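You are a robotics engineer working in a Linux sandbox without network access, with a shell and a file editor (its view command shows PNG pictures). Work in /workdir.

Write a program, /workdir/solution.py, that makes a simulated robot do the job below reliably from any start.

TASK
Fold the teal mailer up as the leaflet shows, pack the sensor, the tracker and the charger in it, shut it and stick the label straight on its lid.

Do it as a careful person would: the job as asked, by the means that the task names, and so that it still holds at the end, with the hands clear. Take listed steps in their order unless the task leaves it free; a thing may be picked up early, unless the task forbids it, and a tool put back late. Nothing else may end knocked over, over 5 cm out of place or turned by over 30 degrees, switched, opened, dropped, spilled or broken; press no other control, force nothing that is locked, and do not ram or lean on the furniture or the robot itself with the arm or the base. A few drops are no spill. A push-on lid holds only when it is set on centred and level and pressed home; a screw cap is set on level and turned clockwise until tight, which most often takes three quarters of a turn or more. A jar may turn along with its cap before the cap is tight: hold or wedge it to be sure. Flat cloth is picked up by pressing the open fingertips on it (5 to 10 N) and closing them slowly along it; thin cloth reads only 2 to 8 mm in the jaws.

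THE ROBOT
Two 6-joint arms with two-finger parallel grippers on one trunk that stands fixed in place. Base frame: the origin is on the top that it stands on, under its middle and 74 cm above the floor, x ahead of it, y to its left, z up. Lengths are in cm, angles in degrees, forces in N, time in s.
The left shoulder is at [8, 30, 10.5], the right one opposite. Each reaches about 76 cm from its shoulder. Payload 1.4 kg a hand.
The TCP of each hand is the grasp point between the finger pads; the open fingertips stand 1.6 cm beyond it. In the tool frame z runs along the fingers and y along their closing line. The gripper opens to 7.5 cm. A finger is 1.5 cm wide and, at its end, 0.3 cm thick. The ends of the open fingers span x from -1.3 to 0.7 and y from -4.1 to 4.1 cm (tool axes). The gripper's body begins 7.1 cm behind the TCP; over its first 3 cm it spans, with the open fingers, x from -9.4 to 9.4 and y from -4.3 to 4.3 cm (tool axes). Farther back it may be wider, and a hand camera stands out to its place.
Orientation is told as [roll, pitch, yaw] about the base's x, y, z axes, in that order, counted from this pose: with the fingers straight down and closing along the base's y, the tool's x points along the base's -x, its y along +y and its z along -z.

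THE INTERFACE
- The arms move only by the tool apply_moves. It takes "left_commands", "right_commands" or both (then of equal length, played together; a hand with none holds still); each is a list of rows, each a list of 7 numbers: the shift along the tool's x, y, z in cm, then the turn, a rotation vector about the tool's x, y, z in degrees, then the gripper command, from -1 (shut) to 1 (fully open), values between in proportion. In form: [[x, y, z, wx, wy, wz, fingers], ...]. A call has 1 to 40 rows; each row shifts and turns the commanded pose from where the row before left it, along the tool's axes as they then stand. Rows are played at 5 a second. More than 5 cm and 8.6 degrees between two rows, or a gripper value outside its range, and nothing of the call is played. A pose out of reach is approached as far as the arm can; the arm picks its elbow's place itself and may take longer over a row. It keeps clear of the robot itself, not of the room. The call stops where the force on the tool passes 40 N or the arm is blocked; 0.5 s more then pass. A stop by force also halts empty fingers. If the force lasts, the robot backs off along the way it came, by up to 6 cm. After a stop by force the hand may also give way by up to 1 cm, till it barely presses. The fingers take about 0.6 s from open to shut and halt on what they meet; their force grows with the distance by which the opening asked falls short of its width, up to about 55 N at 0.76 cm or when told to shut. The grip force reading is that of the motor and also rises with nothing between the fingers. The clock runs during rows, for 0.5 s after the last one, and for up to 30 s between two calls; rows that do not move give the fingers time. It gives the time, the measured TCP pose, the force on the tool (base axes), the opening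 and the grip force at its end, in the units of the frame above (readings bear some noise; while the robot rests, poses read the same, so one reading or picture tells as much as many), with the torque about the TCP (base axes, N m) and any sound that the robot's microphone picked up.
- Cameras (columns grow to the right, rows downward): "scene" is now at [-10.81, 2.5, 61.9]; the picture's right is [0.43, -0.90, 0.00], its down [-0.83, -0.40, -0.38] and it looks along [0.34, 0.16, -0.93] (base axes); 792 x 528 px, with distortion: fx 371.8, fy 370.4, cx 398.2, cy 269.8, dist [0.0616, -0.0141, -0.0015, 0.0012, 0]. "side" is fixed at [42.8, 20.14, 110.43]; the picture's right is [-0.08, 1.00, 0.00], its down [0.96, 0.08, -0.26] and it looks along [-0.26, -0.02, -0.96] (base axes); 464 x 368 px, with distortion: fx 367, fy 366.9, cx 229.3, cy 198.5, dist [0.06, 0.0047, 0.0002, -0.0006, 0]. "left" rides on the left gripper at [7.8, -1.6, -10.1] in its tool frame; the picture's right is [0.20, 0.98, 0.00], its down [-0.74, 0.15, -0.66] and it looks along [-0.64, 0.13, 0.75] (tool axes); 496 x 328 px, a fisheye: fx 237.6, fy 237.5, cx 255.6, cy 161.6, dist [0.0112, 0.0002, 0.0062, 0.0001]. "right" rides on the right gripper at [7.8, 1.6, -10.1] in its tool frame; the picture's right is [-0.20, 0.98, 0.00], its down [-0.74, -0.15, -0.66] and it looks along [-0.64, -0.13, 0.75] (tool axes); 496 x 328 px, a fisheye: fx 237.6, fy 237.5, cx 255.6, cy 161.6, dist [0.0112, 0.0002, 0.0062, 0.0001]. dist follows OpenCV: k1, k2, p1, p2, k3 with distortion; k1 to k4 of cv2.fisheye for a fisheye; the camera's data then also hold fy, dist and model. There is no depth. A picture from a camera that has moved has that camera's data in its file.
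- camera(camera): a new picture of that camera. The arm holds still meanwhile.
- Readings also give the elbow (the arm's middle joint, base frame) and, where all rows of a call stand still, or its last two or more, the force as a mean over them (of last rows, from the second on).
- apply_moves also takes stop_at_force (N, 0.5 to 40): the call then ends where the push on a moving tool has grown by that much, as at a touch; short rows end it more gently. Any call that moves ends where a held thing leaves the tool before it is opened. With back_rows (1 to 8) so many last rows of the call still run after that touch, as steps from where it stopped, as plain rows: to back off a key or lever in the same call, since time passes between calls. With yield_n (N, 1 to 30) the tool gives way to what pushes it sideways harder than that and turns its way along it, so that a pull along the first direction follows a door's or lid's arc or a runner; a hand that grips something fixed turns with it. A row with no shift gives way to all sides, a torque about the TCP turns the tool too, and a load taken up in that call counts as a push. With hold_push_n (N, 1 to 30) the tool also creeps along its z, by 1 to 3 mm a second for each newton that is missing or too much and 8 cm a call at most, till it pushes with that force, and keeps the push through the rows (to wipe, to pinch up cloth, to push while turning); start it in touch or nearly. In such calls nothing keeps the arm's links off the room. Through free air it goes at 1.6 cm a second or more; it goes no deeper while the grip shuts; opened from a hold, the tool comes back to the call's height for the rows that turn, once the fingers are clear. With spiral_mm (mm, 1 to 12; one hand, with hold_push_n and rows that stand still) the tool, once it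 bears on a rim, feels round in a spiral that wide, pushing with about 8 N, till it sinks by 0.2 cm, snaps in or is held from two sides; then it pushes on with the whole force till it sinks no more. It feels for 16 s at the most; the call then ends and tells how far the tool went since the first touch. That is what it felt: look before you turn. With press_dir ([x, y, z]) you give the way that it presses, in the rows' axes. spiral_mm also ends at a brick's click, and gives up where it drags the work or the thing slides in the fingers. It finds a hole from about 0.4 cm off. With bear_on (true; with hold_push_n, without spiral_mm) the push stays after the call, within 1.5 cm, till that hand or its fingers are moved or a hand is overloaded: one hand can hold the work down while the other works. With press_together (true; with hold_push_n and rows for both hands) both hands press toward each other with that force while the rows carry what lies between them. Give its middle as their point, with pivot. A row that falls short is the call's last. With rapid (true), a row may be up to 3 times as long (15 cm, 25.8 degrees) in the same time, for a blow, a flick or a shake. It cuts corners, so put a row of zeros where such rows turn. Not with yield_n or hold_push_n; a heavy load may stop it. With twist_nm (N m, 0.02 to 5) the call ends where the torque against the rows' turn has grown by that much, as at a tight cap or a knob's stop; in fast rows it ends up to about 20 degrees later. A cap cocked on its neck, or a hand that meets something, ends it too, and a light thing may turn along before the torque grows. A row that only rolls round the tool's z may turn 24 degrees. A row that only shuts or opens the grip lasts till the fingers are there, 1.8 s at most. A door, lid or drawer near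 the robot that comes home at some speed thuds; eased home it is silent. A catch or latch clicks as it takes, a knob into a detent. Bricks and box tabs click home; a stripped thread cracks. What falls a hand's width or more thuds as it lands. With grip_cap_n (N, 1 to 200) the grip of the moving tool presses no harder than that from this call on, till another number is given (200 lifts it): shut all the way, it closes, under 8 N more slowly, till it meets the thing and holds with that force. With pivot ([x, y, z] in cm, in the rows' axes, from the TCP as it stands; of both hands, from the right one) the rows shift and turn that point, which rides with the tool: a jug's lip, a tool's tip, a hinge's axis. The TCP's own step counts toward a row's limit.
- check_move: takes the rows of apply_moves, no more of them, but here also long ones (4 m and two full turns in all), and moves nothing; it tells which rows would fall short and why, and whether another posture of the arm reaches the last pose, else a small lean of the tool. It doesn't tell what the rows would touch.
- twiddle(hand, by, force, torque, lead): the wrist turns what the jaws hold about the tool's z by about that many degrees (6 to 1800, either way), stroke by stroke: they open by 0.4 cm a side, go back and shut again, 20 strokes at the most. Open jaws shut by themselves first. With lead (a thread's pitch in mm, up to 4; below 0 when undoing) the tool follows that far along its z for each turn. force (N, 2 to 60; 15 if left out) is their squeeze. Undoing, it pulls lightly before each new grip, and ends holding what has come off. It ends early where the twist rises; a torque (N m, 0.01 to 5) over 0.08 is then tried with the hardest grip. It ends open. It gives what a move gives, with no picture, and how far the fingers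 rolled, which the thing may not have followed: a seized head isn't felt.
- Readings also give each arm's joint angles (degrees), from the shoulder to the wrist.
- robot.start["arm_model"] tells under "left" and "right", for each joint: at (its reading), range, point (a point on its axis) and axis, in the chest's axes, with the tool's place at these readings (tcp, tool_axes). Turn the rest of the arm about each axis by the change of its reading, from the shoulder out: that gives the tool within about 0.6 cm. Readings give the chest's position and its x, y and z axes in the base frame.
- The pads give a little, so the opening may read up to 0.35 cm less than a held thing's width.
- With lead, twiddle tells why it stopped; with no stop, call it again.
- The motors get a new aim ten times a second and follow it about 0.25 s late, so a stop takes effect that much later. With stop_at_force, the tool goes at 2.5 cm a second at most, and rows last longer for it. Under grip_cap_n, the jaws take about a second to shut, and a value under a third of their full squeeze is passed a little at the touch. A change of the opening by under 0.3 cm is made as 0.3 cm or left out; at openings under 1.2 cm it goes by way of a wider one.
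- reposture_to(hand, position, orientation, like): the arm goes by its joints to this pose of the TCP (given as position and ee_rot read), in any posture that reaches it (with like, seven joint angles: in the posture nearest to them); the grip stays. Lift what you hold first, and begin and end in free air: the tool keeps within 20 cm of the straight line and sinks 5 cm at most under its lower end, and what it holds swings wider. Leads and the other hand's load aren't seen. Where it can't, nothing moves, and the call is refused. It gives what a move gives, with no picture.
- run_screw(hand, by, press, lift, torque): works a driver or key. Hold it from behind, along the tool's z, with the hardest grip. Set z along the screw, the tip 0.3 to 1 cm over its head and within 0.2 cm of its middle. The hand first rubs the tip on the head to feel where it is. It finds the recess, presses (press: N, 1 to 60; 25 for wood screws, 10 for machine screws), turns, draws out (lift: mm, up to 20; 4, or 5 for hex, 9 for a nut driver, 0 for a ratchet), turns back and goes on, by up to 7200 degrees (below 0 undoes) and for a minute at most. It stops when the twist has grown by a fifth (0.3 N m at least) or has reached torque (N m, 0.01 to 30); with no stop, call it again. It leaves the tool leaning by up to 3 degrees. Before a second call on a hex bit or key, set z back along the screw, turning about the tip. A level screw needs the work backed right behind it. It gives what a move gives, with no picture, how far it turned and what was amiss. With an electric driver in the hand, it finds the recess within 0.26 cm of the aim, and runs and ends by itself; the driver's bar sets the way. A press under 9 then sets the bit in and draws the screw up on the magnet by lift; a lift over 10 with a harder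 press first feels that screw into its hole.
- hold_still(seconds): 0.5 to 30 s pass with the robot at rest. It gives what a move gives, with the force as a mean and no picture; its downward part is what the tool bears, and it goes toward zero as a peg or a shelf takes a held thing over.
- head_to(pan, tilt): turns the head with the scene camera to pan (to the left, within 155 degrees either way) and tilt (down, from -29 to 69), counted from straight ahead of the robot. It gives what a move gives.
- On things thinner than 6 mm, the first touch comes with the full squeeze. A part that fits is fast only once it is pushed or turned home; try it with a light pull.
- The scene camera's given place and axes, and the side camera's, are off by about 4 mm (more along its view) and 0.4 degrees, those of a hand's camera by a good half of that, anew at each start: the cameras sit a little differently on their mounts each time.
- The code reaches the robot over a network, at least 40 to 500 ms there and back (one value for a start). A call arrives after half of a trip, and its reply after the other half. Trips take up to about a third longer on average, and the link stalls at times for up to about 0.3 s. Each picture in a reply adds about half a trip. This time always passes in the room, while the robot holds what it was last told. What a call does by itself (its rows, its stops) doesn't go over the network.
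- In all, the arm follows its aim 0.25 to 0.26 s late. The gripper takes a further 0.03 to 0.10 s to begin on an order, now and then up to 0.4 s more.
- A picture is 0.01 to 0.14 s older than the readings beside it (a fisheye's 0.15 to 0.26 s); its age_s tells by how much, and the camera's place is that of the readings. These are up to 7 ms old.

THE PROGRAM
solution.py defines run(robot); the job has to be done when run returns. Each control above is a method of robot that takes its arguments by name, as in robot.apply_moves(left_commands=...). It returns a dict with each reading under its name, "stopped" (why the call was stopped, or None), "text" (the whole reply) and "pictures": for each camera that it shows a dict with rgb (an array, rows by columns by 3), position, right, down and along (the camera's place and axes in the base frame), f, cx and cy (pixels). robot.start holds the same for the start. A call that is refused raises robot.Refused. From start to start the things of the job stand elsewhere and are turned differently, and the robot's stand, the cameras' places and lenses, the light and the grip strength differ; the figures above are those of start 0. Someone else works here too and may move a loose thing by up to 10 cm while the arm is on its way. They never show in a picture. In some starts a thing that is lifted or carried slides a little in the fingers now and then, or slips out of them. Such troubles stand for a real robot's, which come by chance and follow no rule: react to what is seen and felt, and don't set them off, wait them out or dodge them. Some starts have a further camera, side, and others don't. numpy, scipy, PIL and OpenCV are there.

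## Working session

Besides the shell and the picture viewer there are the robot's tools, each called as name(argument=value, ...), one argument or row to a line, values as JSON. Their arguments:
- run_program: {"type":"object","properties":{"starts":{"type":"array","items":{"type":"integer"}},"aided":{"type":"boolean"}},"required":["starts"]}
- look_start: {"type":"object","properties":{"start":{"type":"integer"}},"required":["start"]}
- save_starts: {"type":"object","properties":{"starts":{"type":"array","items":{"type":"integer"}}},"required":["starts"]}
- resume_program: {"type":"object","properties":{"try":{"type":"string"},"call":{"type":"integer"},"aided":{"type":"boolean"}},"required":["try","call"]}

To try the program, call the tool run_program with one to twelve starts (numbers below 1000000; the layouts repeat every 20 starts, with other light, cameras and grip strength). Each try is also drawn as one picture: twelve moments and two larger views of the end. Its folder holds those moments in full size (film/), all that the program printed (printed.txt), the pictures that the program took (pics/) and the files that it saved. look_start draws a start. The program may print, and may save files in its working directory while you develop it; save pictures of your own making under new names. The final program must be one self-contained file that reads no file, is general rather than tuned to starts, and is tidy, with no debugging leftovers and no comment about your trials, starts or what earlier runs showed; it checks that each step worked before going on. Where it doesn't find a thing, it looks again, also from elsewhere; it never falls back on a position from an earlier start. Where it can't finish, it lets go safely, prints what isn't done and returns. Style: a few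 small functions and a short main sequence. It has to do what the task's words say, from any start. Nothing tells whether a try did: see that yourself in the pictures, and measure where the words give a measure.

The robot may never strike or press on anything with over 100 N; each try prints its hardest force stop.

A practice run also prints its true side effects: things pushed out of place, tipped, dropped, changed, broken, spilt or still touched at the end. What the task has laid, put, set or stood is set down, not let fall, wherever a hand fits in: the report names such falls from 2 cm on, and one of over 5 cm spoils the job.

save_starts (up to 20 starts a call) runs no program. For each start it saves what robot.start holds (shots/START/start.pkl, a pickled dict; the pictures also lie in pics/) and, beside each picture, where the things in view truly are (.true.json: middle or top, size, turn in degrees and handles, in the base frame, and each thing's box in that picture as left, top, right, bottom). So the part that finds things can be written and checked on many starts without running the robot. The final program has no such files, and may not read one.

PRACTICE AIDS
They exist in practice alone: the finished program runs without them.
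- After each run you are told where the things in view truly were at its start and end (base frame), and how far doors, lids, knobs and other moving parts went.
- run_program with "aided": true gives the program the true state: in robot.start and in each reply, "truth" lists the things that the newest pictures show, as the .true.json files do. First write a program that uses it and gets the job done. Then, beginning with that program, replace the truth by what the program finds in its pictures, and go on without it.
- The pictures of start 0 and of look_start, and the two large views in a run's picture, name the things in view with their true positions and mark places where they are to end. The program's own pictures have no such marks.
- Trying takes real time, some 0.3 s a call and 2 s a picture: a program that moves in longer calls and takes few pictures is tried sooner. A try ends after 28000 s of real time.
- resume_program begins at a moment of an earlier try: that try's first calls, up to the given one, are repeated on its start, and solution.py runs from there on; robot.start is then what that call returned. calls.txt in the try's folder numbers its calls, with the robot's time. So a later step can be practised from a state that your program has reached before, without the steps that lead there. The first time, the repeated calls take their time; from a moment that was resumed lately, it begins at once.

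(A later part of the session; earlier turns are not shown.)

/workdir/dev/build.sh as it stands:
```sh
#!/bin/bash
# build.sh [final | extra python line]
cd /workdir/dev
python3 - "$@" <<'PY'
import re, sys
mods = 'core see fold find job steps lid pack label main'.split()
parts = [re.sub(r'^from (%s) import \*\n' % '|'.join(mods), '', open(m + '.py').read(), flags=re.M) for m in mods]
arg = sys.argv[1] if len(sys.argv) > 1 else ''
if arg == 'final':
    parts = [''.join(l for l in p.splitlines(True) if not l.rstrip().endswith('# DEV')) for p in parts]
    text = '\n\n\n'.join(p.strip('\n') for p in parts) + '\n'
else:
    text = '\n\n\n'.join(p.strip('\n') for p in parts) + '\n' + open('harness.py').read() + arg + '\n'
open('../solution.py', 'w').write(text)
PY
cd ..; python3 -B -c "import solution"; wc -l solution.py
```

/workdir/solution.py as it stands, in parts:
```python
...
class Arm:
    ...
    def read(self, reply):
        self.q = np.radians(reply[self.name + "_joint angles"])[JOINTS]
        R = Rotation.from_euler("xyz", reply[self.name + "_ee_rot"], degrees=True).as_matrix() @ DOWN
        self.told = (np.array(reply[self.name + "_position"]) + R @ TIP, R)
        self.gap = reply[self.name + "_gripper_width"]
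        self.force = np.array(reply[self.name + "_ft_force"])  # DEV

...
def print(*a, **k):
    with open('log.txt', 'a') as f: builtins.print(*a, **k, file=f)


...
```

```bash
cd /workdir/dev; sed -n '120,400p' steps.py
```

```text
def raise_front(job):
    """Hold the floor down, hook a finger under the front wall and push that far past upright, to where it springs back from."""
    slide_to_edge(job)
    side = 1 if job.box.yaw > 1 else -1
    box, (pusher, holder) = job.box.on(side), job.arms[::side]

    def arc(angle, push=0, radius=4.5, off=0.5, inward=0):
        out, up, firm = way(0, -angle), way(0, -angle - 90), np.clip((angle - 105) / 25, 0, 1)
        R = hand(-84 - 6 * firm, 45 - 13 * firm, -35 + 3 * firm)
        return box.aim((5.65, 3, 0.3) + radius * out - off * up, R, 4, push * up - inward * out, finger=X)

    hold, = first_reached(holder, ([box.aim((-6, -1, 0.3), hand(90 + by, 35), OPEN)] for by in (0, 15, 30)))
    job.hover({holder: hold.but(by=7 * Z), pusher: arc(0, 0, 8.8, -7)})
    job.move({holder: hold.but(by=2 * Z), pusher: arc(0, 0, 8.8, -2)})
    job.move({holder: pressing(hold, 18), pusher: arc(-11, 0, 8.3)}, 8)
    job.folds.update({"front": 90, ("front ear", 1): -25, ("front ear", -1): -25})
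    job.move({pusher: arc(-16, 0, 5)}, 7, rest=2)
    local(job, box, pusher)  # DEV
    job.move({pusher: [arc(0, 1, 4.8, inward=1), arc(15, 3, 4.8, inward=1), arc(30, 3), arc(45, 3), arc(60, 3)]}, 7)
    local(job, box, pusher)  # DEV
    knots = [(70, 3), (85, 3), (100, 3.5), (112, 4), (124, 5), (133, 8), (140, 12)] + [(146, push) for push in (15, 17, 19, 21, 23)]
    overbend(job, pusher, box, 5.65, [arc(angle, push, np.interp(angle, [100, 135], [4, 4.7]), 0.35) for angle, push in knots], 148)
    job.move({pusher: [arc(135, 5), arc(120, 2), arc(105, 1), arc(90), arc(70)]}, 8)
    job.lift(pusher, holder, by=6)


def raise_back(job):
    """Hold the floor down, plough in under the lid and push the back wall far past upright."""
    place_box(job, 4.5, -2, -100)
    box, (pusher, holder) = job.box, job.arms

    def plough(u, v, z, dip, heading, force=(0, 0, 0)):
        return box.aim((u, v, z), pointing(way(heading, dip), -Y), force=force)

    def arc(angle, push, dip, off=0.5):
        out, up = way(180, -angle), way(180, -angle - 90)
        return plough(*((-5.65, 1, 0.15) + 5.4 * out - off * up), dip, 5, push * up)

    hold, behind = box.aim((2.4, -1, 0.3), pointing(way(180, 79), -Y)), [plough(-26, 3, 5, 35, 15), plough(-16, 3, 5, 35, 5)]
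    flat = job.folds.get("back", 0) < 55
    job.hover({holder: hold.but(by=10 * Z), pusher: plough(-33, 6, 5, 33, 20)})
    job.move({holder: pressing(hold, 20)}, 8)
    job.folds.update({"back": 88, "lid": -40, ("back ear", 1): -35, ("back ear", -1): -35})
    job.move({pusher: [plough(*knot) for knot in PLOUGH] if flat else behind}, 8)
    knots = [(35, 1, 20), (45, 2, 22), (60, 3, 25), (80, 4, 28), (100, 5, 31), (120, 6, 34), (135, 10, 35, 0.3), (146, 15, 35, 0.3)]
    knots += [(155, push, 35, 0.3) for push in (18, 20, 22, 23, 24, 24)]
    overbend(job, pusher, box, -5.65, [arc(*knot) for knot in knots[0 if flat else 3:]], 166)
    job.move({pusher: [arc(130, 4, 35), arc(105, 1, 35), arc(85, 0, 35)] + behind[::-1]}, 8)
    job.lift(holder)


def raise_walls(job):
    job.insist(lambda: raise_front(job), lambda: job.folds["front"] > 83, "the front wall does not stand", tries=5)
    job.insist(lambda: raise_back(job), lambda: job.folds["back"] > 85, "the back wall does not stand", tries=4)


def crease(job, arm, grip, angles):
    """Turn a pinched flap from the first angle to the second, hold it while the card gives, and ease it back to the third."""
    job.move({arm: [grip(angle) for angle in np.linspace(angles[0], angles[1], 9)]}, 8)
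    show(job, arm); truth(job)  # DEV
    job.wait(CREEP)
    job.move({arm: [grip(angle) for angle in np.linspace(angles[1], angles[2], 5)]}, 8, rest=1)


def fold_ear(job, box, arm, end):
    """Pinch the front (end 1) or back (end -1) ear and turn it in; a back ear is raked out first, and at last pulls its wall upright."""
    def grip(angle, gap=0.0):
        heading = 90 + end * angle
        R = hand(heading - 180, 22) if end > 0 else hand(heading, 6)
        return box.aim((end * 5.65, 9.48, 4.2) + 3.4 * way(heading, 0), R, gap)

    name = ("front ear" if end > 0 else "back ear", box.side)
    start = max(job.folds[name], -30 if end > 0 else 25)
    path = [grip(start, 5.5).but(by=5 * Z), grip(start, 5.5)]
    if job.folds[name] < 25 and end < 0:
        path = [box.aim(p, hand(90, -30), gap, finger=-X) for *p, gap in RAKE]
    job.travel({arm: path[0]})
    job.move({arm: path[1]}, rest=1)
    close_on_card(job, arm, path[2:] + [grip(start, 2.5), grip(start)])
    job.folds[name] = 90
    crease(job, arm, grip, (start, 157, 95))
    if end < 0:
        job.move({arm: grip(95).but(by=0.3 * box.axes[:, 0], force=-10 * Z)}, rest=8)
        show(job, arm); truth(job)  # DEV
        job.move({arm: grip(95)})
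    job.lift(arm, by=5, gap=3.5)


def fold_ears(job):
    place_box(job, 2.3, 0, 0)
    for side in (1, -1):
        def unfolded():
            return [end for end, name in ((-1, "back ear"), (1, "front ear")) if job.folds[name, side] < 78]

        def fold_both():
            place_box(job, 2.3, 0, 0, slack=1.7)
            box, (worker, holder) = job.box.on(side), job.arms[::side]
            hold = box.aim((-1, -13.5, 0.3), hand(90, 35), 5)
            job.hover({holder: hold.but(by=6 * Z)})
            job.move({holder: pressing(hold, 14)}, 8)
            for end in unfolded():
                fold_ear(job, box, worker, end)
            job.lift(holder)

        job.insist(fold_both, lambda: not unfolded(), "an ear does not stay in")


def stroke_down(job, arm, grip, steady):
    """Close to this grip on a doubled wall and push down, while the other hand keeps steady; tells whether the fingers slid."""
    job.move({arm: grip.but(gap=1.8), **steady}, 4, rest=1)
    if arm.gap > 3:
        raise Stuck("the side flap has jammed between the fingers")
    with suppress(Stuck):
        job.move({arm: [grip] * 4 + [grip.but(by=-0.5 * Z), grip.but(by=-1.2 * Z, force=-18 * Z)]}, 2, rest=2)
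    local(job, job.box, arm); truth(job)  # DEV
    low = grip.but(p=arm.pose()[0])
    job.move({arm: low, **steady})
    job.move({arm: low.but(gap=1.8)}, rest=1)
    job.strokes += 1
    return low.p[2] < grip.p[2] - 2


def roll_side(job, side):
    """Lift a side flap from below, or take a bent one between the fingers, lay it over the ears and push its tabs into the floor."""
    juts_out = job.box.on(side).at((3.85, 33, 0))[0] > job.edge + 0.8
    place_box(job, 2, 0, -2 * side, slack=1.6 if juts_out else 0.6)
    box, (worker, holder) = job.box.on(side), job.arms[::side]

    def at(u, v, z, dip, gap=0.0):
        return box.aim((u, v, z), pointing(way(-90, dip), -X), gap, finger=-Y)

    hold = box.aim((-0.5, -4.5, 0.3), pointing(way(90, 68), -Y), 4)
    bent = sum(job.folds.get((name, side), 0) for name in ("outer", "top", "inner")) > 90
    job.hover({holder: hold.but(by=10 * Z), worker: at(-0.7, 18, 12, 45, OPEN) if bent else at(4.8, 27, 6, 50)})
    job.move({holder: pressing(hold, 14)}, 8)
    job.folds.update({("outer", side): 90, ("top", side): 88, ("inner", side): 92})
    if not bent:
        job.move({worker: at(4.8, 26, 1, 42)})
        job.settle([worker])
        job.move({worker: [at(4.8, 25.5, -2.2, 38), at(4.8, 21, -2.2, 38)]}, 8)
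    drift = job.guide(worker, [at(*knot) for knot in (EMBRACE if bent else ROLL)], 6)
    truth(job)  # DEV
    steady = {holder: hold.but(force=-6 * Z)}
    for height, gap in ((2.8, 0.88), (4.4, 0.8), (2.6, 0.78), (4.4, 0.94), (2.8, 0.85), (3.6, 0.72)):
        stroke_down(job, worker, at(0, 8.6, height + drift[2], 90, 1.8).but(gap=gap), steady)
        if job.clicks >= 2:
            break
    for gap in (0.9, 0.96, 1.02):
        if stroke_down(job, worker, at(0, 8.6, 4.6 + drift[2], 90, 1.8).but(gap=gap), steady):
            break
    job.lift(worker, gap=3)
    job.lift(holder)


def roll_sides(job):
    for side in (1, -1):
        def locked():
            return job.folds["outer", side] > 80 and (job.clicks >= 2 or job.strokes > 12)

        job.clicks = job.strokes = 0
        job.insist(lambda: roll_side(job, side), locked, "a side wall has not locked", tries=4)
        square = {**{(name, side): 90 for name in HALF_PANELS if name != "wing"}, "front": 90, "back": 90}
        job.folds.update(square)
        job.captive.update(square)
```

```bash
cd /workdir/dev; cat lid.py; sed -n '70,120p' fold.py
```

```text
from steps import *


def on_lid(opened, s, v, d=0.0):
    """A point s from the hinge and d under the lid, which stands open by that angle."""
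    return np.array([-5.65, v, 6.45]) + s * way(0, -opened) + d * way(0, 90 - opened)


def fold_wing(job, side):
    """Hold the box by its front wall and crease one of the lid's wings."""
    place_box(job, 6, 0, -45 * side)
    box, (worker, holder), opened = job.box.on(side), job.arms[::side], 90 - job.folds["lid"]

    def grip(angle):
        along, out = way(0, -opened), turn(way(0, -opened), -angle) @ Y
        return box.aim(on_lid(opened, 6.0, 8.65) + 3.3 * out, pointing(-along - 0.8 * out, -out))

    start = job.folds.get(("wing", side), 0)
    pinch(job, holder, box.aim((5.65, -4.5, 4.0), hand(90, 48)), 5, 6 * Z)
    pinch(job, worker, grip(start), 6 if start < 30 else 3.5, -5 * grip(start).R[:, 2])
    job.folds["wing", side] = 90
    crease(job, worker, grip, (start, 152, 92))
    loose = grip(92).but(gap=2.5)
    job.move({worker: [loose, loose, loose.but(by=box.axes @ (3.5 * way(0, 90 - opened)) - 2.5 * loose.R[:, 2])]})
    job.lift(holder, gap=4, by=6)


def fold_tuck(job):
    """Crease the tuck flap at the lid's end."""
    place_box(job, 6, 0, -45)
    box, arm, opened, start = job.box, job.right, 90 - job.folds["lid"], job.folds.get("tuck", 0)

    def grip(angle):
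        out = way(0, angle - opened)
        return box.aim(on_lid(opened, 11.05, 3) + 3.6 * out, pointing(Y - out, -Y))

    pinch(job, arm, grip(start), 5, box.axes @ (5 * way(0, start - opened)))
    job.folds["tuck"] = 72
    crease(job, arm, grip, (start, 135, 80))
    loose = grip(80).but(gap=2.5)
    job.move({arm: [loose, loose, loose.but(by=box.axes @ (5 * way(0, 80 - opened)))]})


def fold_flaps(job):
    for side in (-1, 1):
        job.insist(lambda: fold_wing(job, side), lambda: job.folds["wing", side] > 80, "a wing of the lid does not stay in")
        job.captive.add(("wing", side))
    job.insist(lambda: fold_tuck(job), lambda: job.folds["tuck"] > 58, "the tuck flap does not stay bent")


def close_lid(job):
    """Roll the lid down with one hand while the other keeps the tuck flap bent in behind the front wall."""
    box, (pusher, guide), start = job.box, job.arms, 90 - job.folds["lid"]

    def on_top(opened, push=0.0, ahead=0.0):
        R = pointing(way(0, np.interp(opened, [30, 100], [50, 25])), -Z)
        return box.aim(on_lid(opened, 8.8, -1, -0.25), R, 6, push * way(0, 90 - opened) + ahead * X)

    def on_tuck(opened, fold, push=0.0, r=3.8, off=0.3):
        out, face = way(0, fold - opened), way(0, fold - opened - 90)
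        return box.aim(on_lid(opened, 11.05, 0) + r * out + off * face, pointing(way(90 - box.yaw, 18), -Y), force=-push * face)

    if start > 20:
        hold = box.aim((4.7, -3, 6.6), pointing(way(90 - box.yaw, 20), -Y))
        job.hover({guide: hold.but(by=5 * Z), pusher: on_top(start).but(by=box.axes @ (-4 * way(0, 90 - start)))})
        job.move({guide: [hold.but(by=1.5 * Z), hold, hold.but(force=-10 * Z)]}, 8)
        job.move({pusher: [on_top(start)] + [on_top(opened, 2.5) for opened in (115, 95, 78, 62, 50) if opened < start] + [on_top(42, 2.5, -1)]}, 8)
        local(job, box, guide, pusher); truth(job)  # DEV
        job.move({guide: [hold, hold.but(by=0.6 * Z), hold.but(by=box.axes @ (6, 0, 1)), on_tuck(42, 80, off=3)]}, 10)
        for opened, fold, r, push in ((42, 85, 3.8, 0.5), (42, 103, 3.8, 2.5), (42, 120, 3.8, 4), (35, 120, 3.7, 4), (28, 118, 3.4, 4), (20, 112, 2.8, 4)):
            job.move({pusher: on_top(opened, 3, 0.5 * push - 1), guide: on_tuck(opened, fold, push, r)}, 4)
        local(job, box, guide, pusher); truth(job)  # DEV
        job.move({guide: [guide.aim.but(force=(0, 0, 0)), on_tuck(20, 100, r=2, off=5)], pusher: on_top(18, 3, -1)})
    else:
        job.hover({pusher: on_top(start).but(by=4 * Z)})
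    job.folds.update({"lid": 90, "tuck": 90})
    job.move({pusher: [on_top(8, 4), on_top(0, 6), on_top(0, 12)]}, 5, rest=2)
    local(job, box, pusher); truth(job)  # DEV
    job.wait(CREEP)
    job.lift(pusher)


def shut(job):
    job.insist(lambda: close_lid(job), lambda: job.folds["lid"] > 84 and job.folds["tuck"] > 78, "the lid does not stay shut")
    job.folds.update({"lid": 90, "tuck": 90})
    job.captive.update(("lid", "tuck"))
    """Points along the edges of all panels and across them."""
    edges = [(a, b, corners.mean(0)) for corners, _ in panels(box, folds).values() for a, b in zip(corners, np.roll(corners, 1, 0))]
    return np.vstack([middle + share * (np.linspace(a, b, int(share * np.linalg.norm(a - b) / 1.5) + 2) - middle)
                      for a, b, middle in edges for share in (1, 0.7, 0.4, 0.1)])
```

```bash
cd /workdir/dev; cat find.py
```

```text
from see import *
from fold import *


class Plan:
    """A picture laid on a level and seen from above: rows run along x, columns along y."""

    def __init__(self, view, middle, reach, level=0.0, cell=0.2):
        offsets = np.arange(-reach, reach, cell)
        self.eye, self.level, self.cell, self.corner = view.place, level, cell, np.array(middle[:2]) - reach
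        self.rgb = view.plan(middle[0] + offsets, middle[1] + offsets, level).astype(np.float32)
        self.heed = cv2.erode(np.float32(self.rgb.max(2) > 0), np.ones((5, 5)))
        grey = view.rgb[np.ptp(view.rgb, axis=2) < 0.12 * view.rgb.max(2)]
        self.table = np.median(grey[grey.max(1) > 0.75 * np.percentile(grey.max(1), 80)], 0)

    def cells(self, points):
        flat = self.eye + (points - self.eye) * (self.level - self.eye[2]) / (points[:, 2:] - self.eye[2])
        return (flat[:, :2] - self.corner)[:, ::-1] / self.cell

    def hide(self, centres, radii):
        """Leave out what these balls cover."""
        for at, centre, radius in zip(self.cells(centres), centres, radii):
            drop, far = self.eye[2] - centre[2], np.linalg.norm(centre - self.eye)
            if drop > 5 and far > 18:
                size = radius * (self.eye[2] - self.level) / drop * np.sqrt(far / drop)
                cv2.circle(self.heed, np.round(at).astype(int), int(size / self.cell), 0, -1)

    def hide_dark(self):
        """Leave out the dark grey of the hands."""
        soft = cv2.GaussianBlur(self.rgb, (0, 0), 1)
        dark = (soft.max(2) < 0.6 * self.table.max()) & (np.ptp(soft, axis=2) < 0.25 * soft.max(2))
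        self.heed *= 1 - cv2.dilate(cv2.erode(np.float32(dark), np.ones((3, 3))), np.ones((7, 7)))

    def paint(self, faces):
        canvas = np.zeros(np.multiply(self.heed.shape, 3), np.uint8)
        points = np.round((self.cells(np.vstack([corners for corners, _ in faces])) * 3 + 1) * 16).astype(np.int32)
        for outline, (_, shade) in zip(np.split(points, np.cumsum([len(corners) for corners, _ in faces])), faces):
            cv2.fillPoly(canvas, [outline], 255 * shade, shift=4)
        return cv2.resize(canvas, self.heed.shape, interpolation=cv2.INTER_AREA) / np.float32(255)

    def misfit(self, seen, faces, blur):
        """Where the faces differ from what is seen, blurred over so many centimetres."""
        coarse = max(1, int(blur / self.cell))
        miss = cv2.resize((self.paint(faces) - seen) * self.heed, None, fx=1 / coarse, fy=1 / coarse, interpolation=cv2.INTER_AREA)
        return cv2.GaussianBlur(miss, (0, 0), blur / self.cell / coarse).ravel() * coarse * self.cell

    def cost(self, seen, faces, blur=0.2):
        return np.sum(self.misfit(seen, faces, blur) ** 2)

    def fit(self, seen, faces, first, steps, blurs):
        """Vary a model's values until its faces cover what is seen; those that do not show stay as they were."""
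        x = first = np.array(first, float)
        for turn_by, blur in enumerate(blurs):
            def misses(x):
                return np.r_[self.misfit(seen, faces(x), blur), 0.06 * (x - first) / steps]

            miss, nudges = misses(x), np.diag(steps) * (-1) ** turn_by
            slopes = np.stack([misses(x + nudge) - miss for nudge in nudges], 1)
            move = np.linalg.solve(slopes.T @ slopes + 0.005 * np.eye(len(x)), slopes.T @ miss) @ nudges
            x = min((x - share * move for share in (1, 0.4, 0)), key=lambda x: np.sum(misses(x) ** 2))
        return x


def mailer_faces(box, folds, eye):
    """Teal faces and bare cut edges of the mailer, the farthest panel first."""
    faces = []
    shapes = sorted(panels(box, folds).items(), key=lambda item: item[1][0][:, 2].mean() - 0.3 * np.linalg.norm(item[1][0].mean(0) - eye))
    for name, (corners, normal) in shapes:
        near, far = (corners + k * np.sign(normal @ (eye - corners[0])) * normal for k in (0.13, -0.13))
        faces.append((far, 1))
        faces += [(np.array([near[k], near[k + 1], far[k + 1], far[k]]), 0) for k in CUT[name]]
        faces.append((near, 1))
    return faces


def cut_edges(name):
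    outline, hinges = PANELS[name][1], [np.add(child[0], child[-1]) / 2 for parent, child in PANELS.values() if parent == name]
    return [k for k in range(len(outline) - 1) if all(np.linalg.norm(np.add(outline[k], outline[k + 1]) / 2 - hinge) > 0.1 for hinge in hinges)]


CUT = {name: cut_edges(name) for name in PANELS}


def teal_share(rgb):
    teal = tealness(rgb) / (cv2.GaussianBlur(rgb.max(2), (0, 0), 0.7) + 10)
    return np.clip((teal / np.median(teal[teal > 0.25]) - 0.15) / 0.7, 0, 1)


def find_mailer(plan, box, folds, loose):
    """Pose of the mailer and angles of its loose creases, starting from what they should be, or None."""
    seen, steps = teal_share(plan.rgb), np.r_[0.2, 0.2, 1, np.full(len(loose), 3)]
    first = np.r_[box.x, box.y, box.yaw, [folds[name] for name in loose]]

    def faces(x):
        return mailer_faces(Frame(*x[:3]), {**folds, **dict(zip(loose, x[3:]))}, plan.eye)

    def wrong(x):
        return plan.cost(np.maximum(seen, cv2.erode(plan.paint(faces(x)), np.ones((9, 9)))), faces(x), 0.4)

    def centred(yaw):
        x = np.r_[first[:2], yaw, first[3:]]
        there, here = (np.argwhere(mask * plan.heed > 0.5).mean(0) for mask in (seen, plan.paint(faces(x))))
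        return np.r_[x[:2] + (there - here) * plan.cell, x[2:]]

    def refolded(x):
        for k, name in [*enumerate(loose, 3)] * 2:
            angles = [x[k], *range(-80 if name == "lid" or "ear" in name[0] else 0, 125, 8)]
            x = min((np.r_[x[:k], angle, x[k + 1:]] for angle in angles), key=lambda x: plan.cost(seen, faces(x), 0.4) + 0.02 * abs(x[k] - first[k]))
        return x

    if np.sum(seen * plan.heed) * plan.cell ** 2 < 60:
        return None
    fits = []
    for guess in (lambda: first, lambda: refolded(first),
                  lambda: min(map(centred, box.yaw + np.arange(-110, 111, 10)), key=lambda x: plan.cost(seen, faces(x), 1.0)),
                  lambda: refolded(min(fits, key=wrong))):
        fits.append(plan.fit(seen, faces, guess(), steps, (1.5, 1, 1, 0.6, 0.6, 0.4, 0.4, 0.3, 0.3, 0.2, 0.2, 0.2)))
        if wrong(fits[-1]) < 2.5:
            break
    x = min(fits, key=wrong)
    plan.dbg = [round(float(wrong(x)), 1) for x in fits], seen, plan.paint(faces(x))  # DEV
    return (Frame(*x[:3]), dict(zip(loose, x[3:]))) if wrong(x) < 40 else None


SIZES = {"sensor": (7.0, 4.5, 1.8), "tracker": (6.2, 4.0, 1.7), "charger": (6.6, 4.4, 1.8), "label": (8.5, 6.0, 0.0)}
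CORNERS = np.array([(1, 1, 0), (-1, 1, 0), (-1, -1, 0), (1, -1, 0)]) / 2


def likeness(name, plan):
    """How orange, black or white each cell is, in units of the table's brightness, with print filled in."""
    rgb = plan.rgb / plan.table
    tone = {"tracker": rgb[..., 0] - rgb[..., 2], "charger": np.maximum(-rgb.max(2) - np.ptp(rgb, axis=2), -1.1)}.get(name, rgb.min(2))
    size = int(1.0 / plan.cell) | 1
    return cv2.morphologyEx(np.float32(tone), cv2.MORPH_CLOSE, cv2.getStructuringElement(cv2.MORPH_ELLIPSE, (size, size)))


def oblongs(plan, tone, size):
    """Pose of the few oblongs that stand out on all four sides, the best first, with the tones in and around them."""
    offsets = np.arange(-int(7.5 / plan.cell), int(7.5 / plan.cell) + 1) * plan.cell
    grid, best = np.stack(np.meshgrid(offsets, offsets, indexing="ij"), -1), np.zeros((4, *tone.shape))
    inland = cv2.erode(np.ones_like(tone), np.ones((int(11 / plan.cell),) * 2), borderValue=0) * plan.heed
    for yaw in range(0, 180, 10):
        local = grid @ turn(Z, yaw)[:2, :2]
        beyond = np.abs(local) - np.array(size[:2]) / 2
        inside, around = [], []
        for axis, sign in ((0, 1), (0, -1), (1, 1), (1, -1)):
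            side = (beyond[..., 1 - axis] < -0.3) & (sign * local[..., axis] > 0)
            for means, middle in ((inside, -0.55), (around, 1.3)):
                strip = np.float32(side & (np.abs(beyond[..., axis] - middle) < 0.4))
                means.append(cv2.filter2D(tone, -1, strip / strip.sum()))
        inside, around = np.sort(inside, 0), np.sort(around, 0)
        score = (inside[:2].mean(0) - around[2:].mean(0)) * inland
        best = np.where(score > best[0], [score, np.full_like(score, yaw), inside[2], around[2]], best)
    for _ in range(4):
        at = np.unravel_index(best[0].argmax(), tone.shape)
        score, yaw, inside, around = best[:, at[0], at[1]]
        if score < 0.15:
            return
        yield (*(plan.corner + np.multiply(at, plan.cell)), yaw), inside, around
        cv2.circle(best[0], at[::-1], int(4 / plan.cell), 0, -1)


def find_thing(name, plan):
    """Pose of a thing whose top lies on the plan's level, or None if nothing there is like it."""
    tone, size = likeness(name, plan), SIZES[name]

    def faces(pose):
        top = CORNERS * size @ turn(Z, -pose[2]) + (pose[0], pose[1], plan.level)
        foot = top - 0.85 * size[2] * Z * (name != "sensor")
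        return [(np.array([top[k - 1], top[k], foot[k], foot[k - 1]]), 1) for k in range(4)] + [(top, 1)]

    plan.tried = []  # DEV
    for pose, inside, around in oblongs(plan, tone, size):
        near = cv2.dilate(plan.paint(faces(pose)), np.ones((int(2.4 / plan.cell),) * 2))
        seen = np.clip((tone - around) / max(inside - around, 0.01) * 2 - 0.5, 0, 1) * near
        outlines = cv2.findContours(np.uint8(seen > 0.7), cv2.RETR_EXTERNAL, cv2.CHAIN_APPROX_SIMPLE)[0]
        seen = cv2.drawContours(np.float32(seen), [cv2.convexHull(outline) for outline in outlines], -1, 1, -1)
        pose = plan.fit(seen, faces, pose, (0.15, 0.15, 3), (0.8, 0.5, 0.3, 0.3, 0.2, 0.2))
        plan.tried += [np.round([*pose, inside, around, plan.cost(seen, faces(pose))], 2).tolist()]  # DEV
        if plan.cost(seen, faces(pose)) < 3:
            return Frame(*pose)
    return None


def find_held_label(plan, tip, axes):
    """How far the label reaches behind the fingertips, its shift to their left and its turn from these axes, or None."""
    seen = np.clip(likeness("label", plan) * 3 - 1.3, 0, 1)

    def faces(x):
        return [(tip + (CORNERS * SIZES["label"] + (x[0] - 4.25, x[1], 0)) @ (axes @ turn(Z, x[2]) @ turn(Y, -x[3])).T, 1)]

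    x = plan.fit(seen, faces, (1.4, 0, 0, 6), (0.2, 0.2, 2, 0.5), (1.5, 1, 0.6, 0.4, 0.3, 0.2, 0.2))
    near = cv2.dilate(plan.paint(faces(x)), np.ones((9, 9)))
    plan.dbg = x, plan.cost(seen * near, faces(x)), seen, plan.paint(faces(x))  # DEV
    return x[:3] if plan.cost(seen * near, faces(x)) < 5 < np.sum(seen * near * plan.heed) * plan.cell ** 2 else None
```

```bash
cd /workdir/dev; cat see.py; ./build.sh final; python3 - <<'E'
import ast,re,collections
src=open('/workdir/solution.py').read(); t=ast.parse(src)
names=[n.name for n in ast.walk(t) if isinstance(n,(ast.FunctionDef,ast.ClassDef))]+[x.id for n in t.body if isinstance(n,ast.Assign) for tt in n.targets for x in ast.walk(tt) if isinstance(x,ast.Name)]
for n in names:
    if len(re.findall(r'\b'+n+r'\b',src))<2 and not n.startswith('__'): print('unused',n)
for f in ast.walk(t):
    if isinstance(f,ast.FunctionDef):
        seg=ast.get_source_segment(src,f)
        for v in {x.id for x in ast.walk(f) if isinstance(x,ast.Name) and isinstance(x.ctx,ast.Store)}|{a.arg for a in f.args.args}:
            if v not in('_','self') and len(re.findall(r'\b'+v+r'\b',seg))<2: print('unused local',f.name,v)
print(max(map(len,src.splitlines())), [l for l in src.splitlines() if '#' in l])
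E
```

```text
from core import *

HALF_OUTLINE = [(11.93, 0), (11.93, 9.48), (11.75, 9.6), (11.7, 12.2), (10.25, 14.6), (5.65, 14.6), (5.65, 16.12),
                (5.35, 16.3), (5.05, 23.0), (-5.05, 23.0), (-5.35, 16.3), (-5.65, 16.12), (-5.65, 14.6),
                (-10.25, 14.6), (-11.7, 12.2), (-11.75, 9.6), (-11.95, 8.9), (-12.3, 9.6), (-13.0, 11.0),
                (-14.6, 12.6), (-16.9, 14.1), (-20.4, 14.1), (-22.2, 8.8), (-23.0, 8.65), (-23.0, 8.3),
                (-26.6, 8.3), (-27.6, 8.0), (-28.35, 7.3), (-28.65, 6.3), (-28.65, 0)]


class View:
    """A picture with its lens and its place; axes holds right, down and along as columns."""

    def __init__(self, picture):
        self.rgb = picture["rgb"]
        self.place = np.array(picture["position"], float)
        self.axes = np.array([picture["right"], picture["down"], picture["along"]], float).T
        self.K = np.array([[picture["f"], 0, picture["cx"]], [0, picture["fy"], picture["cy"]], [0, 0, 1]])
        self.dist, self.fisheye = np.array(picture["dist"], float), picture["model"] == "fisheye"

    def project(self, points):
        x, y, z = np.moveaxis((np.asarray(points, float) - self.place) @ self.axes, -1, 0)
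        k = self.dist
        if self.fisheye:
            r = np.hypot(x, y) + 1e-9
            t = np.minimum(np.arctan2(r, z), 1.7)
            scale = t * (1 + k[0] * t ** 2 + k[1] * t ** 4 + k[2] * t ** 6 + k[3] * t ** 8) / r
            u, v = x * scale, y * scale
        else:
            x, y = x / np.maximum(z, 1e-3), y / np.maximum(z, 1e-3)
            r = np.minimum(x * x + y * y, 2.5)
            scale = 1 + k[0] * r + k[1] * r ** 2 + k[4] * r ** 3
            u = x * scale + 2 * k[2] * x * y + k[3] * (r + 2 * x * x)
            v = y * scale + k[2] * (r + 2 * y * y) + 2 * k[3] * x * y
        return np.stack([self.K[0, 0] * u + self.K[0, 2], self.K[1, 1] * v + self.K[1, 2]], -1)

    def rays(self, pixels):
        """Directions in the camera's own axes."""
        undo = cv2.fisheye.undistortPoints if self.fisheye else cv2.undistortPoints
        flat = undo(np.asarray(pixels, float).reshape(-1, 1, 2), self.K, self.dist).reshape(-1, 2)
        rays = np.c_[flat, np.ones(len(flat))]
        return rays / np.linalg.norm(rays, axis=1, keepdims=True)

    def plan(self, xs, ys, z):
        """The picture as seen from above on the level z, with x down the rows."""
        grid = np.stack([*np.meshgrid(xs, ys, indexing="ij"), np.full((len(xs), len(ys)), z)], -1)
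        at = self.project(grid).astype(np.float32)
        return cv2.remap(self.rgb, at[..., 0], at[..., 1], cv2.INTER_CUBIC)


def tealness(rgb):
    r, g, b = np.moveaxis(cv2.GaussianBlur(rgb.astype(np.float32), (0, 0), 0.7), -1, 0)
    return np.minimum(g, b + 0.15 * g) - r


def card_border(view):
    """Pixels where the teal card ends against something that is not the dark robot."""
    teal, level = tealness(view.rgb), view.rgb.max(2).astype(np.float32)
    sure = cv2.morphologyEx(((teal > 0.25 * level) & (teal > 14)).astype(np.uint8), cv2.MORPH_OPEN, np.ones((3, 3)))
    count, labels, stats, _ = cv2.connectedComponentsWithStats(sure)
    big = np.isin(labels, 1 + np.nonzero(stats[1:, 4] > 0.2 * stats[1:, 4].max(initial=1))[0]).astype(np.uint8)
    contours = cv2.findContours(big, cv2.RETR_EXTERNAL, cv2.CHAIN_APPROX_NONE)[0]
    pixels = np.vstack([np.zeros((0, 2))] + [c[::3, 0] for c in contours])
    slope = np.gradient(cv2.GaussianBlur(big.astype(np.float32), (0, 0), 2))
    out = -np.stack([map_coordinates(s, pixels.T[::-1], order=1) for s in slope[::-1]], -1)
    out /= np.linalg.norm(out, axis=1, keepdims=True) + 1e-9
    offsets = np.arange(-4, 6.01, 0.5)
    line = (pixels[:, None] + offsets[:, None] * out[:, None]).T[::-1]
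    profile, light = (map_coordinates(image, line, order=1, cval=np.nan).T for image in (teal, level))
    inner, outer = profile[:, :2].mean(1), profile[:, -3:].mean(1)
    share = np.clip((profile - outer[:, None]) / (inner - outer + 1e-9)[:, None], 0, 1)
    good = (outer < 0.3 * inner) & (light[:, -3:].mean(1) > 0.55 * light[:, :2].mean(1))
    return (pixels + out * (offsets[0] - 0.25 + 0.5 * share.sum(1))[:, None])[good]


def outline_field():
    """Signed distance to the flat blank's outline, 20 cells a centimetre, from u = -40 and v = 0."""
    inside = np.zeros((1300, 700), np.uint8)
    corners = (np.array(HALF_OUTLINE)[:, ::-1] + [0, 40]) * 20
    cv2.fillPoly(inside, [np.round(corners * 16).astype(np.int32)], 1, shift=4)
    out, within = (cv2.distanceTransform(mask, cv2.DIST_L2, 0) for mask in (1 - inside, inside))
    return cv2.GaussianBlur((out - within + inside - 0.5).astype(float) / 20, (0, 0), 1)


OUTLINE = outline_field()


def off_outline(place, axes, rays, pose):
    """By what angle each ray misses the outline of the flat blank that lies at pose (x, y, yaw)."""
    rays = rays @ axes.T
    reach = (0.25 - place[2]) / np.minimum(rays[:, 2], -0.05)
    u, v, _ = ((place + rays * reach[:, None] - [pose[0], pose[1], 0]) @ turn(Z, pose[2])).T
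    miss = map_coordinates(OUTLINE, [(u + 40) * 20, np.abs(v) * 20], order=1, mode="nearest")
    return miss / reach * np.sqrt(np.maximum(-rays[:, 2], 0.05))


def find_flat(view):
    """Pose of the flat blank by search over the table."""
    rays = view.rays(card_border(view))
    down = rays @ view.axes.T
    spots = view.place + down * (-view.place[2] / down[:, 2:])
    rays = rays[spots[:, 0] > -12]
    if len(rays) < 60:
        return None
    middle = np.median(spots[spots[:, 0] > -12], 0)
    fits = [least_squares(lambda pose: off_outline(view.place, view.axes, rays, pose) * 60,
                          [*(middle + turn(Z, yaw) @ [4, 0, 0])[:2], yaw], loss="cauchy", f_scale=0.7, x_scale=[1, 1, 3])
            for yaw in range(-75, 76, 15)]
    best = min(fits, key=lambda fit: fit.cost)
    return best.x if np.mean(np.abs(best.fun) < 0.5) > 0.5 else None


def robust_fit(misses, first, spread, widths, trust=0.2):
    """Gauss-Newton steps that heed only misses of about each width, and keep near the first guess."""
    x = np.array(first, float)
    for width in widths:
        miss = misses(x)
        slopes = np.stack([(misses(x + step) - miss) * 500 for step in np.diag(spread) / 500], 1)
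        weights = trust / min(width, 2 * widths[-1]) ** 2 / (1 + (miss / width) ** 2) ** 2
        normal = slopes.T @ (slopes * weights[:, None]) + np.eye(len(x))
        x -= spread * np.linalg.solve(normal, slopes.T @ (weights * miss) + (x - first) / spread)
    return x


def shifted(place, axes, error):
    return place + axes @ error[:3], axes @ spin(np.radians(error[3:]))


def adjust(arm, errors):
    """Take on an arm's errors: joint zeros, camera mount and what is left of its base's shift."""
    arm.zero, arm.mount = np.radians(errors[:6]), errors[6:12]
    (p0, R0, _), (p, R, _) = arm.forward(arm.home), arm.forward(arm.home + arm.zero)
    arm.base = errors[12:] + (p0 - R0 @ TIP) - (p - R @ TIP)


def hand_camera(arm, view, q):
    """Where a hand's camera truly was when the joints read q."""
    (p0, R0, _), (p, R, _) = arm.forward(q), arm.forward(q + arm.zero + arm.sag(q))
    return shifted(p + arm.base + R @ R0.T @ (view.place - p0), R @ R0.T @ view.axes, arm.mount)


def calibrate(arms, scene, shots, pose):
    """Fit the errors of both arms and of the scene camera to pictures of the flat blank."""
    rays = [view.rays(card_border(view)) for view in [scene] + [view for _, view, _ in shots]]
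    spread = np.r_[[9.0] * 3, [0.35] * 6, ([0.3] * 3 + [3.0] * 3 + [0.2] * 6 + [0.2] * 3) * 2]

    def misses(x):
        for arm, errors in zip(arms, x[9:].reshape(2, -1)):
            adjust(arm, errors)
        cameras = [shifted(scene.place, scene.axes, x[3:9])] + [hand_camera(*shot) for shot in shots]
        return np.concatenate([off_outline(*camera, r, x[:3]) for camera, r in zip(cameras, rays)])

    x = robust_fit(misses, np.r_[pose, np.zeros(36)], spread, np.geomspace(0.07, 0.003, 24))
    return x, misses(x)


def find_edge(view):
    """How far ahead the grey table ends above the brown floor."""
    xs = np.arange(28, 41, 0.05)
    plan = view.plan(xs, np.arange(-30, 22, 0.4), 0)
    r, _, b = np.moveaxis(cv2.GaussianBlur(plan.astype(np.float32), (1, 0), 0, sigmaY=3), -1, 0)
    fall = -np.gradient(b, axis=0) * (tealness(plan).max(0) < 14) * (r[-30:].mean(0) > 1.3 * b[-30:].mean(0))
    return float(np.median(xs[fall.argmax(0)][fall.max(0) > 0.6 * fall.max()]))
1581 solution.py
unused local card_border count
159 []
```

```bash
cd /workdir/dev; sed -i 's/    count, labels, stats, _ = /    _, labels, stats, _ = /' see.py; ./build.sh final; cp ../solution.py old/final056.py
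```

```text
1581 solution.py
```

run_program(
  starts=[78,79,80,81,82,83,84,85,86,87,88,89],
)

```text
start 78: the program ran to its end; ended at 1305 s after 503 calls; force stops 0; side effects: none; picture: runs/056_start78/film.png
truly, at the start (base frame, cm): teal mailer middle [21.7, 17.7, 0.2], turned 119.0 degrees; sensor middle [27.8, -10.9, 0.9], turned 96.0 degrees; teal mailer inside top [21.4, 17.5, 0.3], turned 119.0 degrees; tracker middle [20.3, -13.6, 0.9], turned 99.0 degrees; charger middle [3.3, -13.9, 0.9], turned 69.0 degrees; label middle [19.6, 56.1, 7.5], turned 70.0 degrees; teal mailer front wall middle [29.4, 21.9, 0.2], turned to 0.0 degrees (shut 90.0, open 0.0); teal mailer right front ear middle [23.6, 32.4, 0.2], turned to -0.0 degrees (shut 90.0, open 0.0); teal mailer left front ear middle [35.1, 11.3, 0.2], turned to -0.0 degrees (shut 90.0, open 0.0); teal mailer right outer wall middle [15.5, 29.1, 0.2], turned to -0.0 degrees (shut 90.0, open 0.0); teal mailer left outer wall middle [28.0, 6.3, 0.2], turned to -0.0 degrees (shut 90.0, open 0.0); teal mailer right wall top middle [13.8, 32.2, 0.2], turned to 0.0 degrees (shut 90.0, open 0.0); teal mailer left wall top middle [29.6, 3.2, 0.2], turned to 0.0 degrees (shut 90.0, open 0.0); teal mailer right inner wall middle [12.2, 35.2, 0.2], turned to 0.0 degrees (shut 90.0, open 0.0); teal mailer left inner wall middle [31.3, 0.2, 0.2], turned to 0.0 degrees (shut 90.0, open 0.0); teal mailer back wall middle [14.0, 13.5, 0.2], turned to -0.0 degrees (shut 90.0, open 0.0)
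truly, at the end (base frame, cm): teal mailer middle [26.0, -5.9, 0.2], turned 35.0 degrees; sensor middle [29.9, -2.7, 1.2], turned 124.0 degrees; teal mailer inside top [25.8, -5.6, 0.3], turned 35.0 degrees; tracker middle [25.2, -5.4, 1.2], turned 126.0 degrees; charger middle [20.8, -8.4, 1.2], turned 126.0 degrees; label middle [27.0, -4.9, 6.4], turned -146.0 degrees; teal mailer front wall middle [29.3, -10.5, 3.3], turned to 89.5 degrees (shut 90.0, open 0.0); teal mailer left front ear middle [20.0, -13.9, 3.2], turned to 89.5 degrees (shut 90.0, open 0.0); teal mailer tuck flap middle [29.1, -10.3, 3.2], turned to 88.1 degrees (shut 90.0, open 0.0); teal mailer left wall top middle [18.2, -11.3, 6.5], turned to 87.6 degrees (shut 90.0, open 0.0); teal mailer left lid wing middle [18.8, -10.8, 3.9], turned to 89.1 degrees (shut 90.0, open 0.0); teal mailer left outer wall middle [17.9, -11.5, 3.3], turned to 89.6 degrees (shut 90.0, open 0.0); teal mailer left inner wall middle [18.5, -11.1, 3.4], turned to 91.8 degrees (shut 90.0, open 0.0); teal mailer lid middle [26.0, -5.8, 6.2], turned to 91.5 degrees (shut 90.0, open 0.0); label feeder middle [15.8, 57.5, 3.8], turned 70.0 degrees; teal mailer left back ear middle [16.5, -8.8, 3.1], turned to 89.5 degrees (shut 90.0, open 0.0)
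truly, parts that move: teal mailer front wall turns from 90 (shut) to 0 (open) degrees: 0 at the start, 0 to 159.3 on the way, 89.5 at the end; teal mailer right front ear turns from 90 (shut) to 0 (open) degrees: -0 at the start, -72.6 to 156.9 on the way, 89.5 at the end; teal mailer left front ear turns from 90 (shut) to 0 (open) degrees: -0 at the start, -72.6 to 155.9 on the way, 89.5 at the end; teal mailer right outer wall turns from 90 (shut) to 0 (open) degrees: -0 at the start, -0.3 to 90.5 on the way, 89.6 at the end; teal mailer left outer wall turns from 90 (shut) to 0 (open) degrees: -0 at the start, -0.1 to 90.5 on the way, 89.6 at the end; teal mailer right wall top turns from 90 (shut) to 0 (open) degrees: 0 at the start, 0 to 99 on the way, 83.9 at the end; teal mailer left wall top turns from 90 (shut) to 0 (open) degrees: 0 at the start, 0 to 99 on the way, 87.6 at the end; teal mailer right inner wall turns from 90 (shut) to 0 (open) degrees: 0 at the start, 0 to 111.2 on the way, 95.4 at the end
Starting this step again: the tracker is not in the fingers.
The mailer is folded, packed, shut and labelled.

start 79: the program ran to its end; ended at 1175 s after 489 calls; force stops 1, the hardest at 40 N; side effects: none; picture: runs/056_start79/film.png
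truly, at the start (base frame, cm): teal mailer middle [21.4, 17.8, 0.2], turned 63.0 degrees; sensor middle [22.4, -6.0, 0.9], turned 99.0 degrees; teal mailer inside top [21.0, 17.9, 0.3], turned 63.0 degrees; tracker middle [24.0, -15.1, 0.9], turned 115.0 degrees; charger middle [7.7, -10.0, 0.9], turned 86.0 degrees; label middle [8.6, 51.9, 7.5], turned 65.0 degrees; teal mailer right front ear middle [34.5, 24.6, 0.2], turned to -0.0 degrees (shut 90.0, open 0.0); teal mailer right inner wall middle [30.4, 35.5, 0.2], turned to 0.0 degrees (shut 90.0, open 0.0); teal mailer right wall top middle [28.8, 32.5, 0.2], turned to 0.0 degrees (shut 90.0, open 0.0); teal mailer right outer wall middle [27.2, 29.4, 0.2], turned to -0.0 degrees (shut 90.0, open 0.0); teal mailer front wall middle [29.2, 13.8, 0.2], turned to 0.0 degrees (shut 90.0, open 0.0); teal mailer right back ear middle [19.1, 32.4, 0.2], turned to 0.0 degrees (shut 90.0, open 0.0); teal mailer back wall middle [13.5, 21.7, 0.2], turned to -0.0 degrees (shut 90.0, open 0.0); teal mailer left front ear middle [23.7, 3.2, 0.2], turned to -0.0 degrees (shut 90.0, open 0.0); teal mailer left outer wall middle [15.5, 6.2, 0.2], turned to -0.0 degrees (shut 90.0, open 0.0); teal mailer lid middle [5.8, 25.6, 0.2], turned to -0.0 degrees (shut 90.0, open 0.0)
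truly, at the end (base frame, cm): teal mailer middle [25.8, -5.3, 0.2], turned 37.0 degrees; sensor middle [29.0, -1.6, 1.2], turned -53.0 degrees; teal mailer inside top [25.6, -5.0, 0.3], turned 37.0 degrees; tracker middle [24.9, -5.3, 1.2], turned 127.0 degrees; charger middle [20.5, -8.1, 1.2], turned 125.0 degrees; label middle [26.7, -3.8, 6.4], turned -144.0 degrees; teal mailer left front ear middle [20.1, -13.6, 3.2], turned to 89.5 degrees (shut 90.0, open 0.0); teal mailer front wall middle [29.2, -9.9, 3.3], turned to 89.5 degrees (shut 90.0, open 0.0); teal mailer tuck flap middle [29.0, -9.7, 3.2], turned to 88.1 degrees (shut 90.0, open 0.0); teal mailer left wall top middle [18.2, -11.0, 6.5], turned to 87.1 degrees (shut 90.0, open 0.0); teal mailer left lid wing middle [18.8, -10.5, 3.9], turned to 89.1 degrees (shut 90.0, open 0.0); teal mailer left outer wall middle [17.9, -11.2, 3.3], turned to 89.6 degrees (shut 90.0, open 0.0); teal mailer left inner wall middle [18.5, -10.8, 3.4], turned to 92.2 degrees (shut 90.0, open 0.0); teal mailer lid middle [25.8, -5.3, 6.2], turned to 91.5 degrees (shut 90.0, open 0.0); teal mailer left back ear middle [16.4, -8.5, 3.1], turned to 89.5 degrees (shut 90.0, open 0.0); teal mailer right back ear middle [31.6, 2.8, 3.1], turned to 89.5 degrees (shut 90.0, open 0.0)
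truly, parts that move: teal mailer right front ear turns from 90 (shut) to 0 (open) degrees: -0 at the start, -76.1 to 156.7 on the way, 89.5 at the end; teal mailer right inner wall turns from 90 (shut) to 0 (open) degrees: 0 at the start, 0 to 96.7 on the way, 92.1 at the end; teal mailer right wall top turns from 90 (shut) to 0 (open) degrees: 0 at the start, 0 to 99 on the way, 87.3 at the end; teal mailer right outer wall turns from 90 (shut) to 0 (open) degrees: -0 at the start, -0.3 to 90.5 on the way, 89.6 at the end; teal mailer front wall turns from 90 (shut) to 0 (open) degrees: 0 at the start, 0 to 160.4 on the way, 89.5 at the end; teal mailer right back ear turns from 90 (shut) to 0 (open) degrees: 0 at the start, -76.3 to 157.2 on the way, 89.5 at the end; teal mailer back wall turns from 90 (shut) to 0 (open) degrees: -0 at the start, -0.3 to 160.4 on the way, 90.9 at the end; teal mailer left front ear turns from 90 (shut) to 0 (open) degrees: -0 at the start, -76.1 to 155.2 on the way, 89.5 at the end
The mailer is folded, packed, shut and labelled.

start 80: the program ran to its end; ended at 1086 s after 487 calls; force stops 0; side effects: none; picture: runs/056_start80/film.png
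truly, at the start (base frame, cm): teal mailer middle [22.6, 16.8, 0.2], turned 100.0 degrees; sensor middle [25.2, -16.8, 0.9], turned 68.0 degrees; teal mailer inside top [22.2, 16.7, 0.3], turned 100.0 degrees; tracker middle [16.4, -14.7, 0.9], turned 64.0 degrees; charger middle [8.1, -13.4, 0.9], turned 76.0 degrees; label middle [14.0, 58.0, 7.5], turned 71.0 degrees; teal mailer right front ear middle [29.2, 30.0, 0.2], turned to -0.0 degrees (shut 90.0, open 0.0); teal mailer front wall middle [31.3, 18.2, 0.2], turned to 0.0 degrees (shut 90.0, open 0.0); teal mailer right outer wall middle [20.5, 29.6, 0.2], turned to -0.0 degrees (shut 90.0, open 0.0); teal mailer right wall top middle [19.9, 33.0, 0.2], turned to 0.0 degrees (shut 90.0, open 0.0); teal mailer right inner wall middle [19.3, 36.4, 0.2], turned to 0.0 degrees (shut 90.0, open 0.0); teal mailer left front ear middle [33.2, 6.4, 0.2], turned to -0.0 degrees (shut 90.0, open 0.0); teal mailer right back ear middle [12.1, 27.1, 0.2], turned to 0.0 degrees (shut 90.0, open 0.0); teal mailer back wall middle [13.9, 15.3, 0.2], turned to -0.0 degrees (shut 90.0, open 0.0); teal mailer left outer wall middle [24.8, 3.9, 0.2], turned to -0.0 degrees (shut 90.0, open 0.0); teal mailer left inner wall middle [26.0, -2.9, 0.2], turned to 0.0 degrees (shut 90.0, open 0.0)
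truly, at the end (base frame, cm): teal mailer middle [25.9, -5.4, 0.2], turned 36.0 degrees; sensor middle [29.9, -2.0, 1.2], turned -57.0 degrees; teal mailer inside top [25.7, -5.1, 0.3], turned 36.0 degrees; tracker middle [25.5, -5.5, 1.2], turned 125.0 degrees; charger middle [21.1, -8.3, 1.2], turned 125.0 degrees; label middle [26.7, -4.2, 6.4], turned -143.0 degrees; teal mailer left front ear middle [20.1, -13.6, 3.2], turned to 89.5 degrees (shut 90.0, open 0.0); teal mailer front wall middle [29.3, -10.0, 3.3], turned to 89.4 degrees (shut 90.0, open 0.0); teal mailer tuck flap middle [29.1, -9.8, 3.2], turned to 88.1 degrees (shut 90.0, open 0.0); teal mailer left wall top middle [18.2, -11.0, 6.5], turned to 88.1 degrees (shut 90.0, open 0.0); teal mailer left lid wing middle [18.8, -10.5, 3.9], turned to 89.7 degrees (shut 90.0, open 0.0); teal mailer left outer wall middle [17.9, -11.2, 3.3], turned to 89.6 degrees (shut 90.0, open 0.0); teal mailer left inner wall middle [18.5, -10.8, 3.4], turned to 91.2 degrees (shut 90.0, open 0.0); teal mailer lid middle [25.9, -5.4, 6.2], turned to 91.5 degrees (shut 90.0, open 0.0); teal mailer left back ear middle [16.4, -8.5, 3.1], turned to 89.5 degrees (shut 90.0, open 0.0); teal mailer right back ear middle [31.8, 2.7, 3.1], turned to 89.5 degrees (shut 90.0, open 0.0)
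truly, parts that move: teal mailer right front ear turns from 90 (shut) to 0 (open) degrees: -0 at the start, -70 to 156.9 on the way, 89.5 at the end; teal mailer front wall turns from 90 (shut) to 0 (open) degrees: 0 at the start, 0 to 158.5 on the way, 89.4 at the end; teal mailer right outer wall turns from 90 (shut) to 0 (open) degrees: -0 at the start, -0.3 to 90.5 on the way, 89.6 at the end; teal mailer right wall top turns from 90 (shut) to 0 (open) degrees: 0 at the start, 0 to 98.9 on the way, 85.6 at the end; teal mailer right inner wall turns from 90 (shut) to 0 (open) degrees: 0 at the start, 0 to 99.7 on the way, 93.7 at the end; teal mailer left front ear turns from 90 (shut) to 0 (open) degrees: -0 at the start, -70 to 156.8 on the way, 89.5 at the end; teal mailer right back ear turns from 90 (shut) to 0 (open) degrees: 0 at the start, -77.2 to 157.2 on the way, 89.5 at the end; teal mailer back wall turns from 90 (shut) to 0 (open) degrees: -0 at the start, -0.1 to 160.7 on the way, 90.9 at the end
Starting this step again: the sensor has been moved.
Starting this step again: the sensor had to be turned first.
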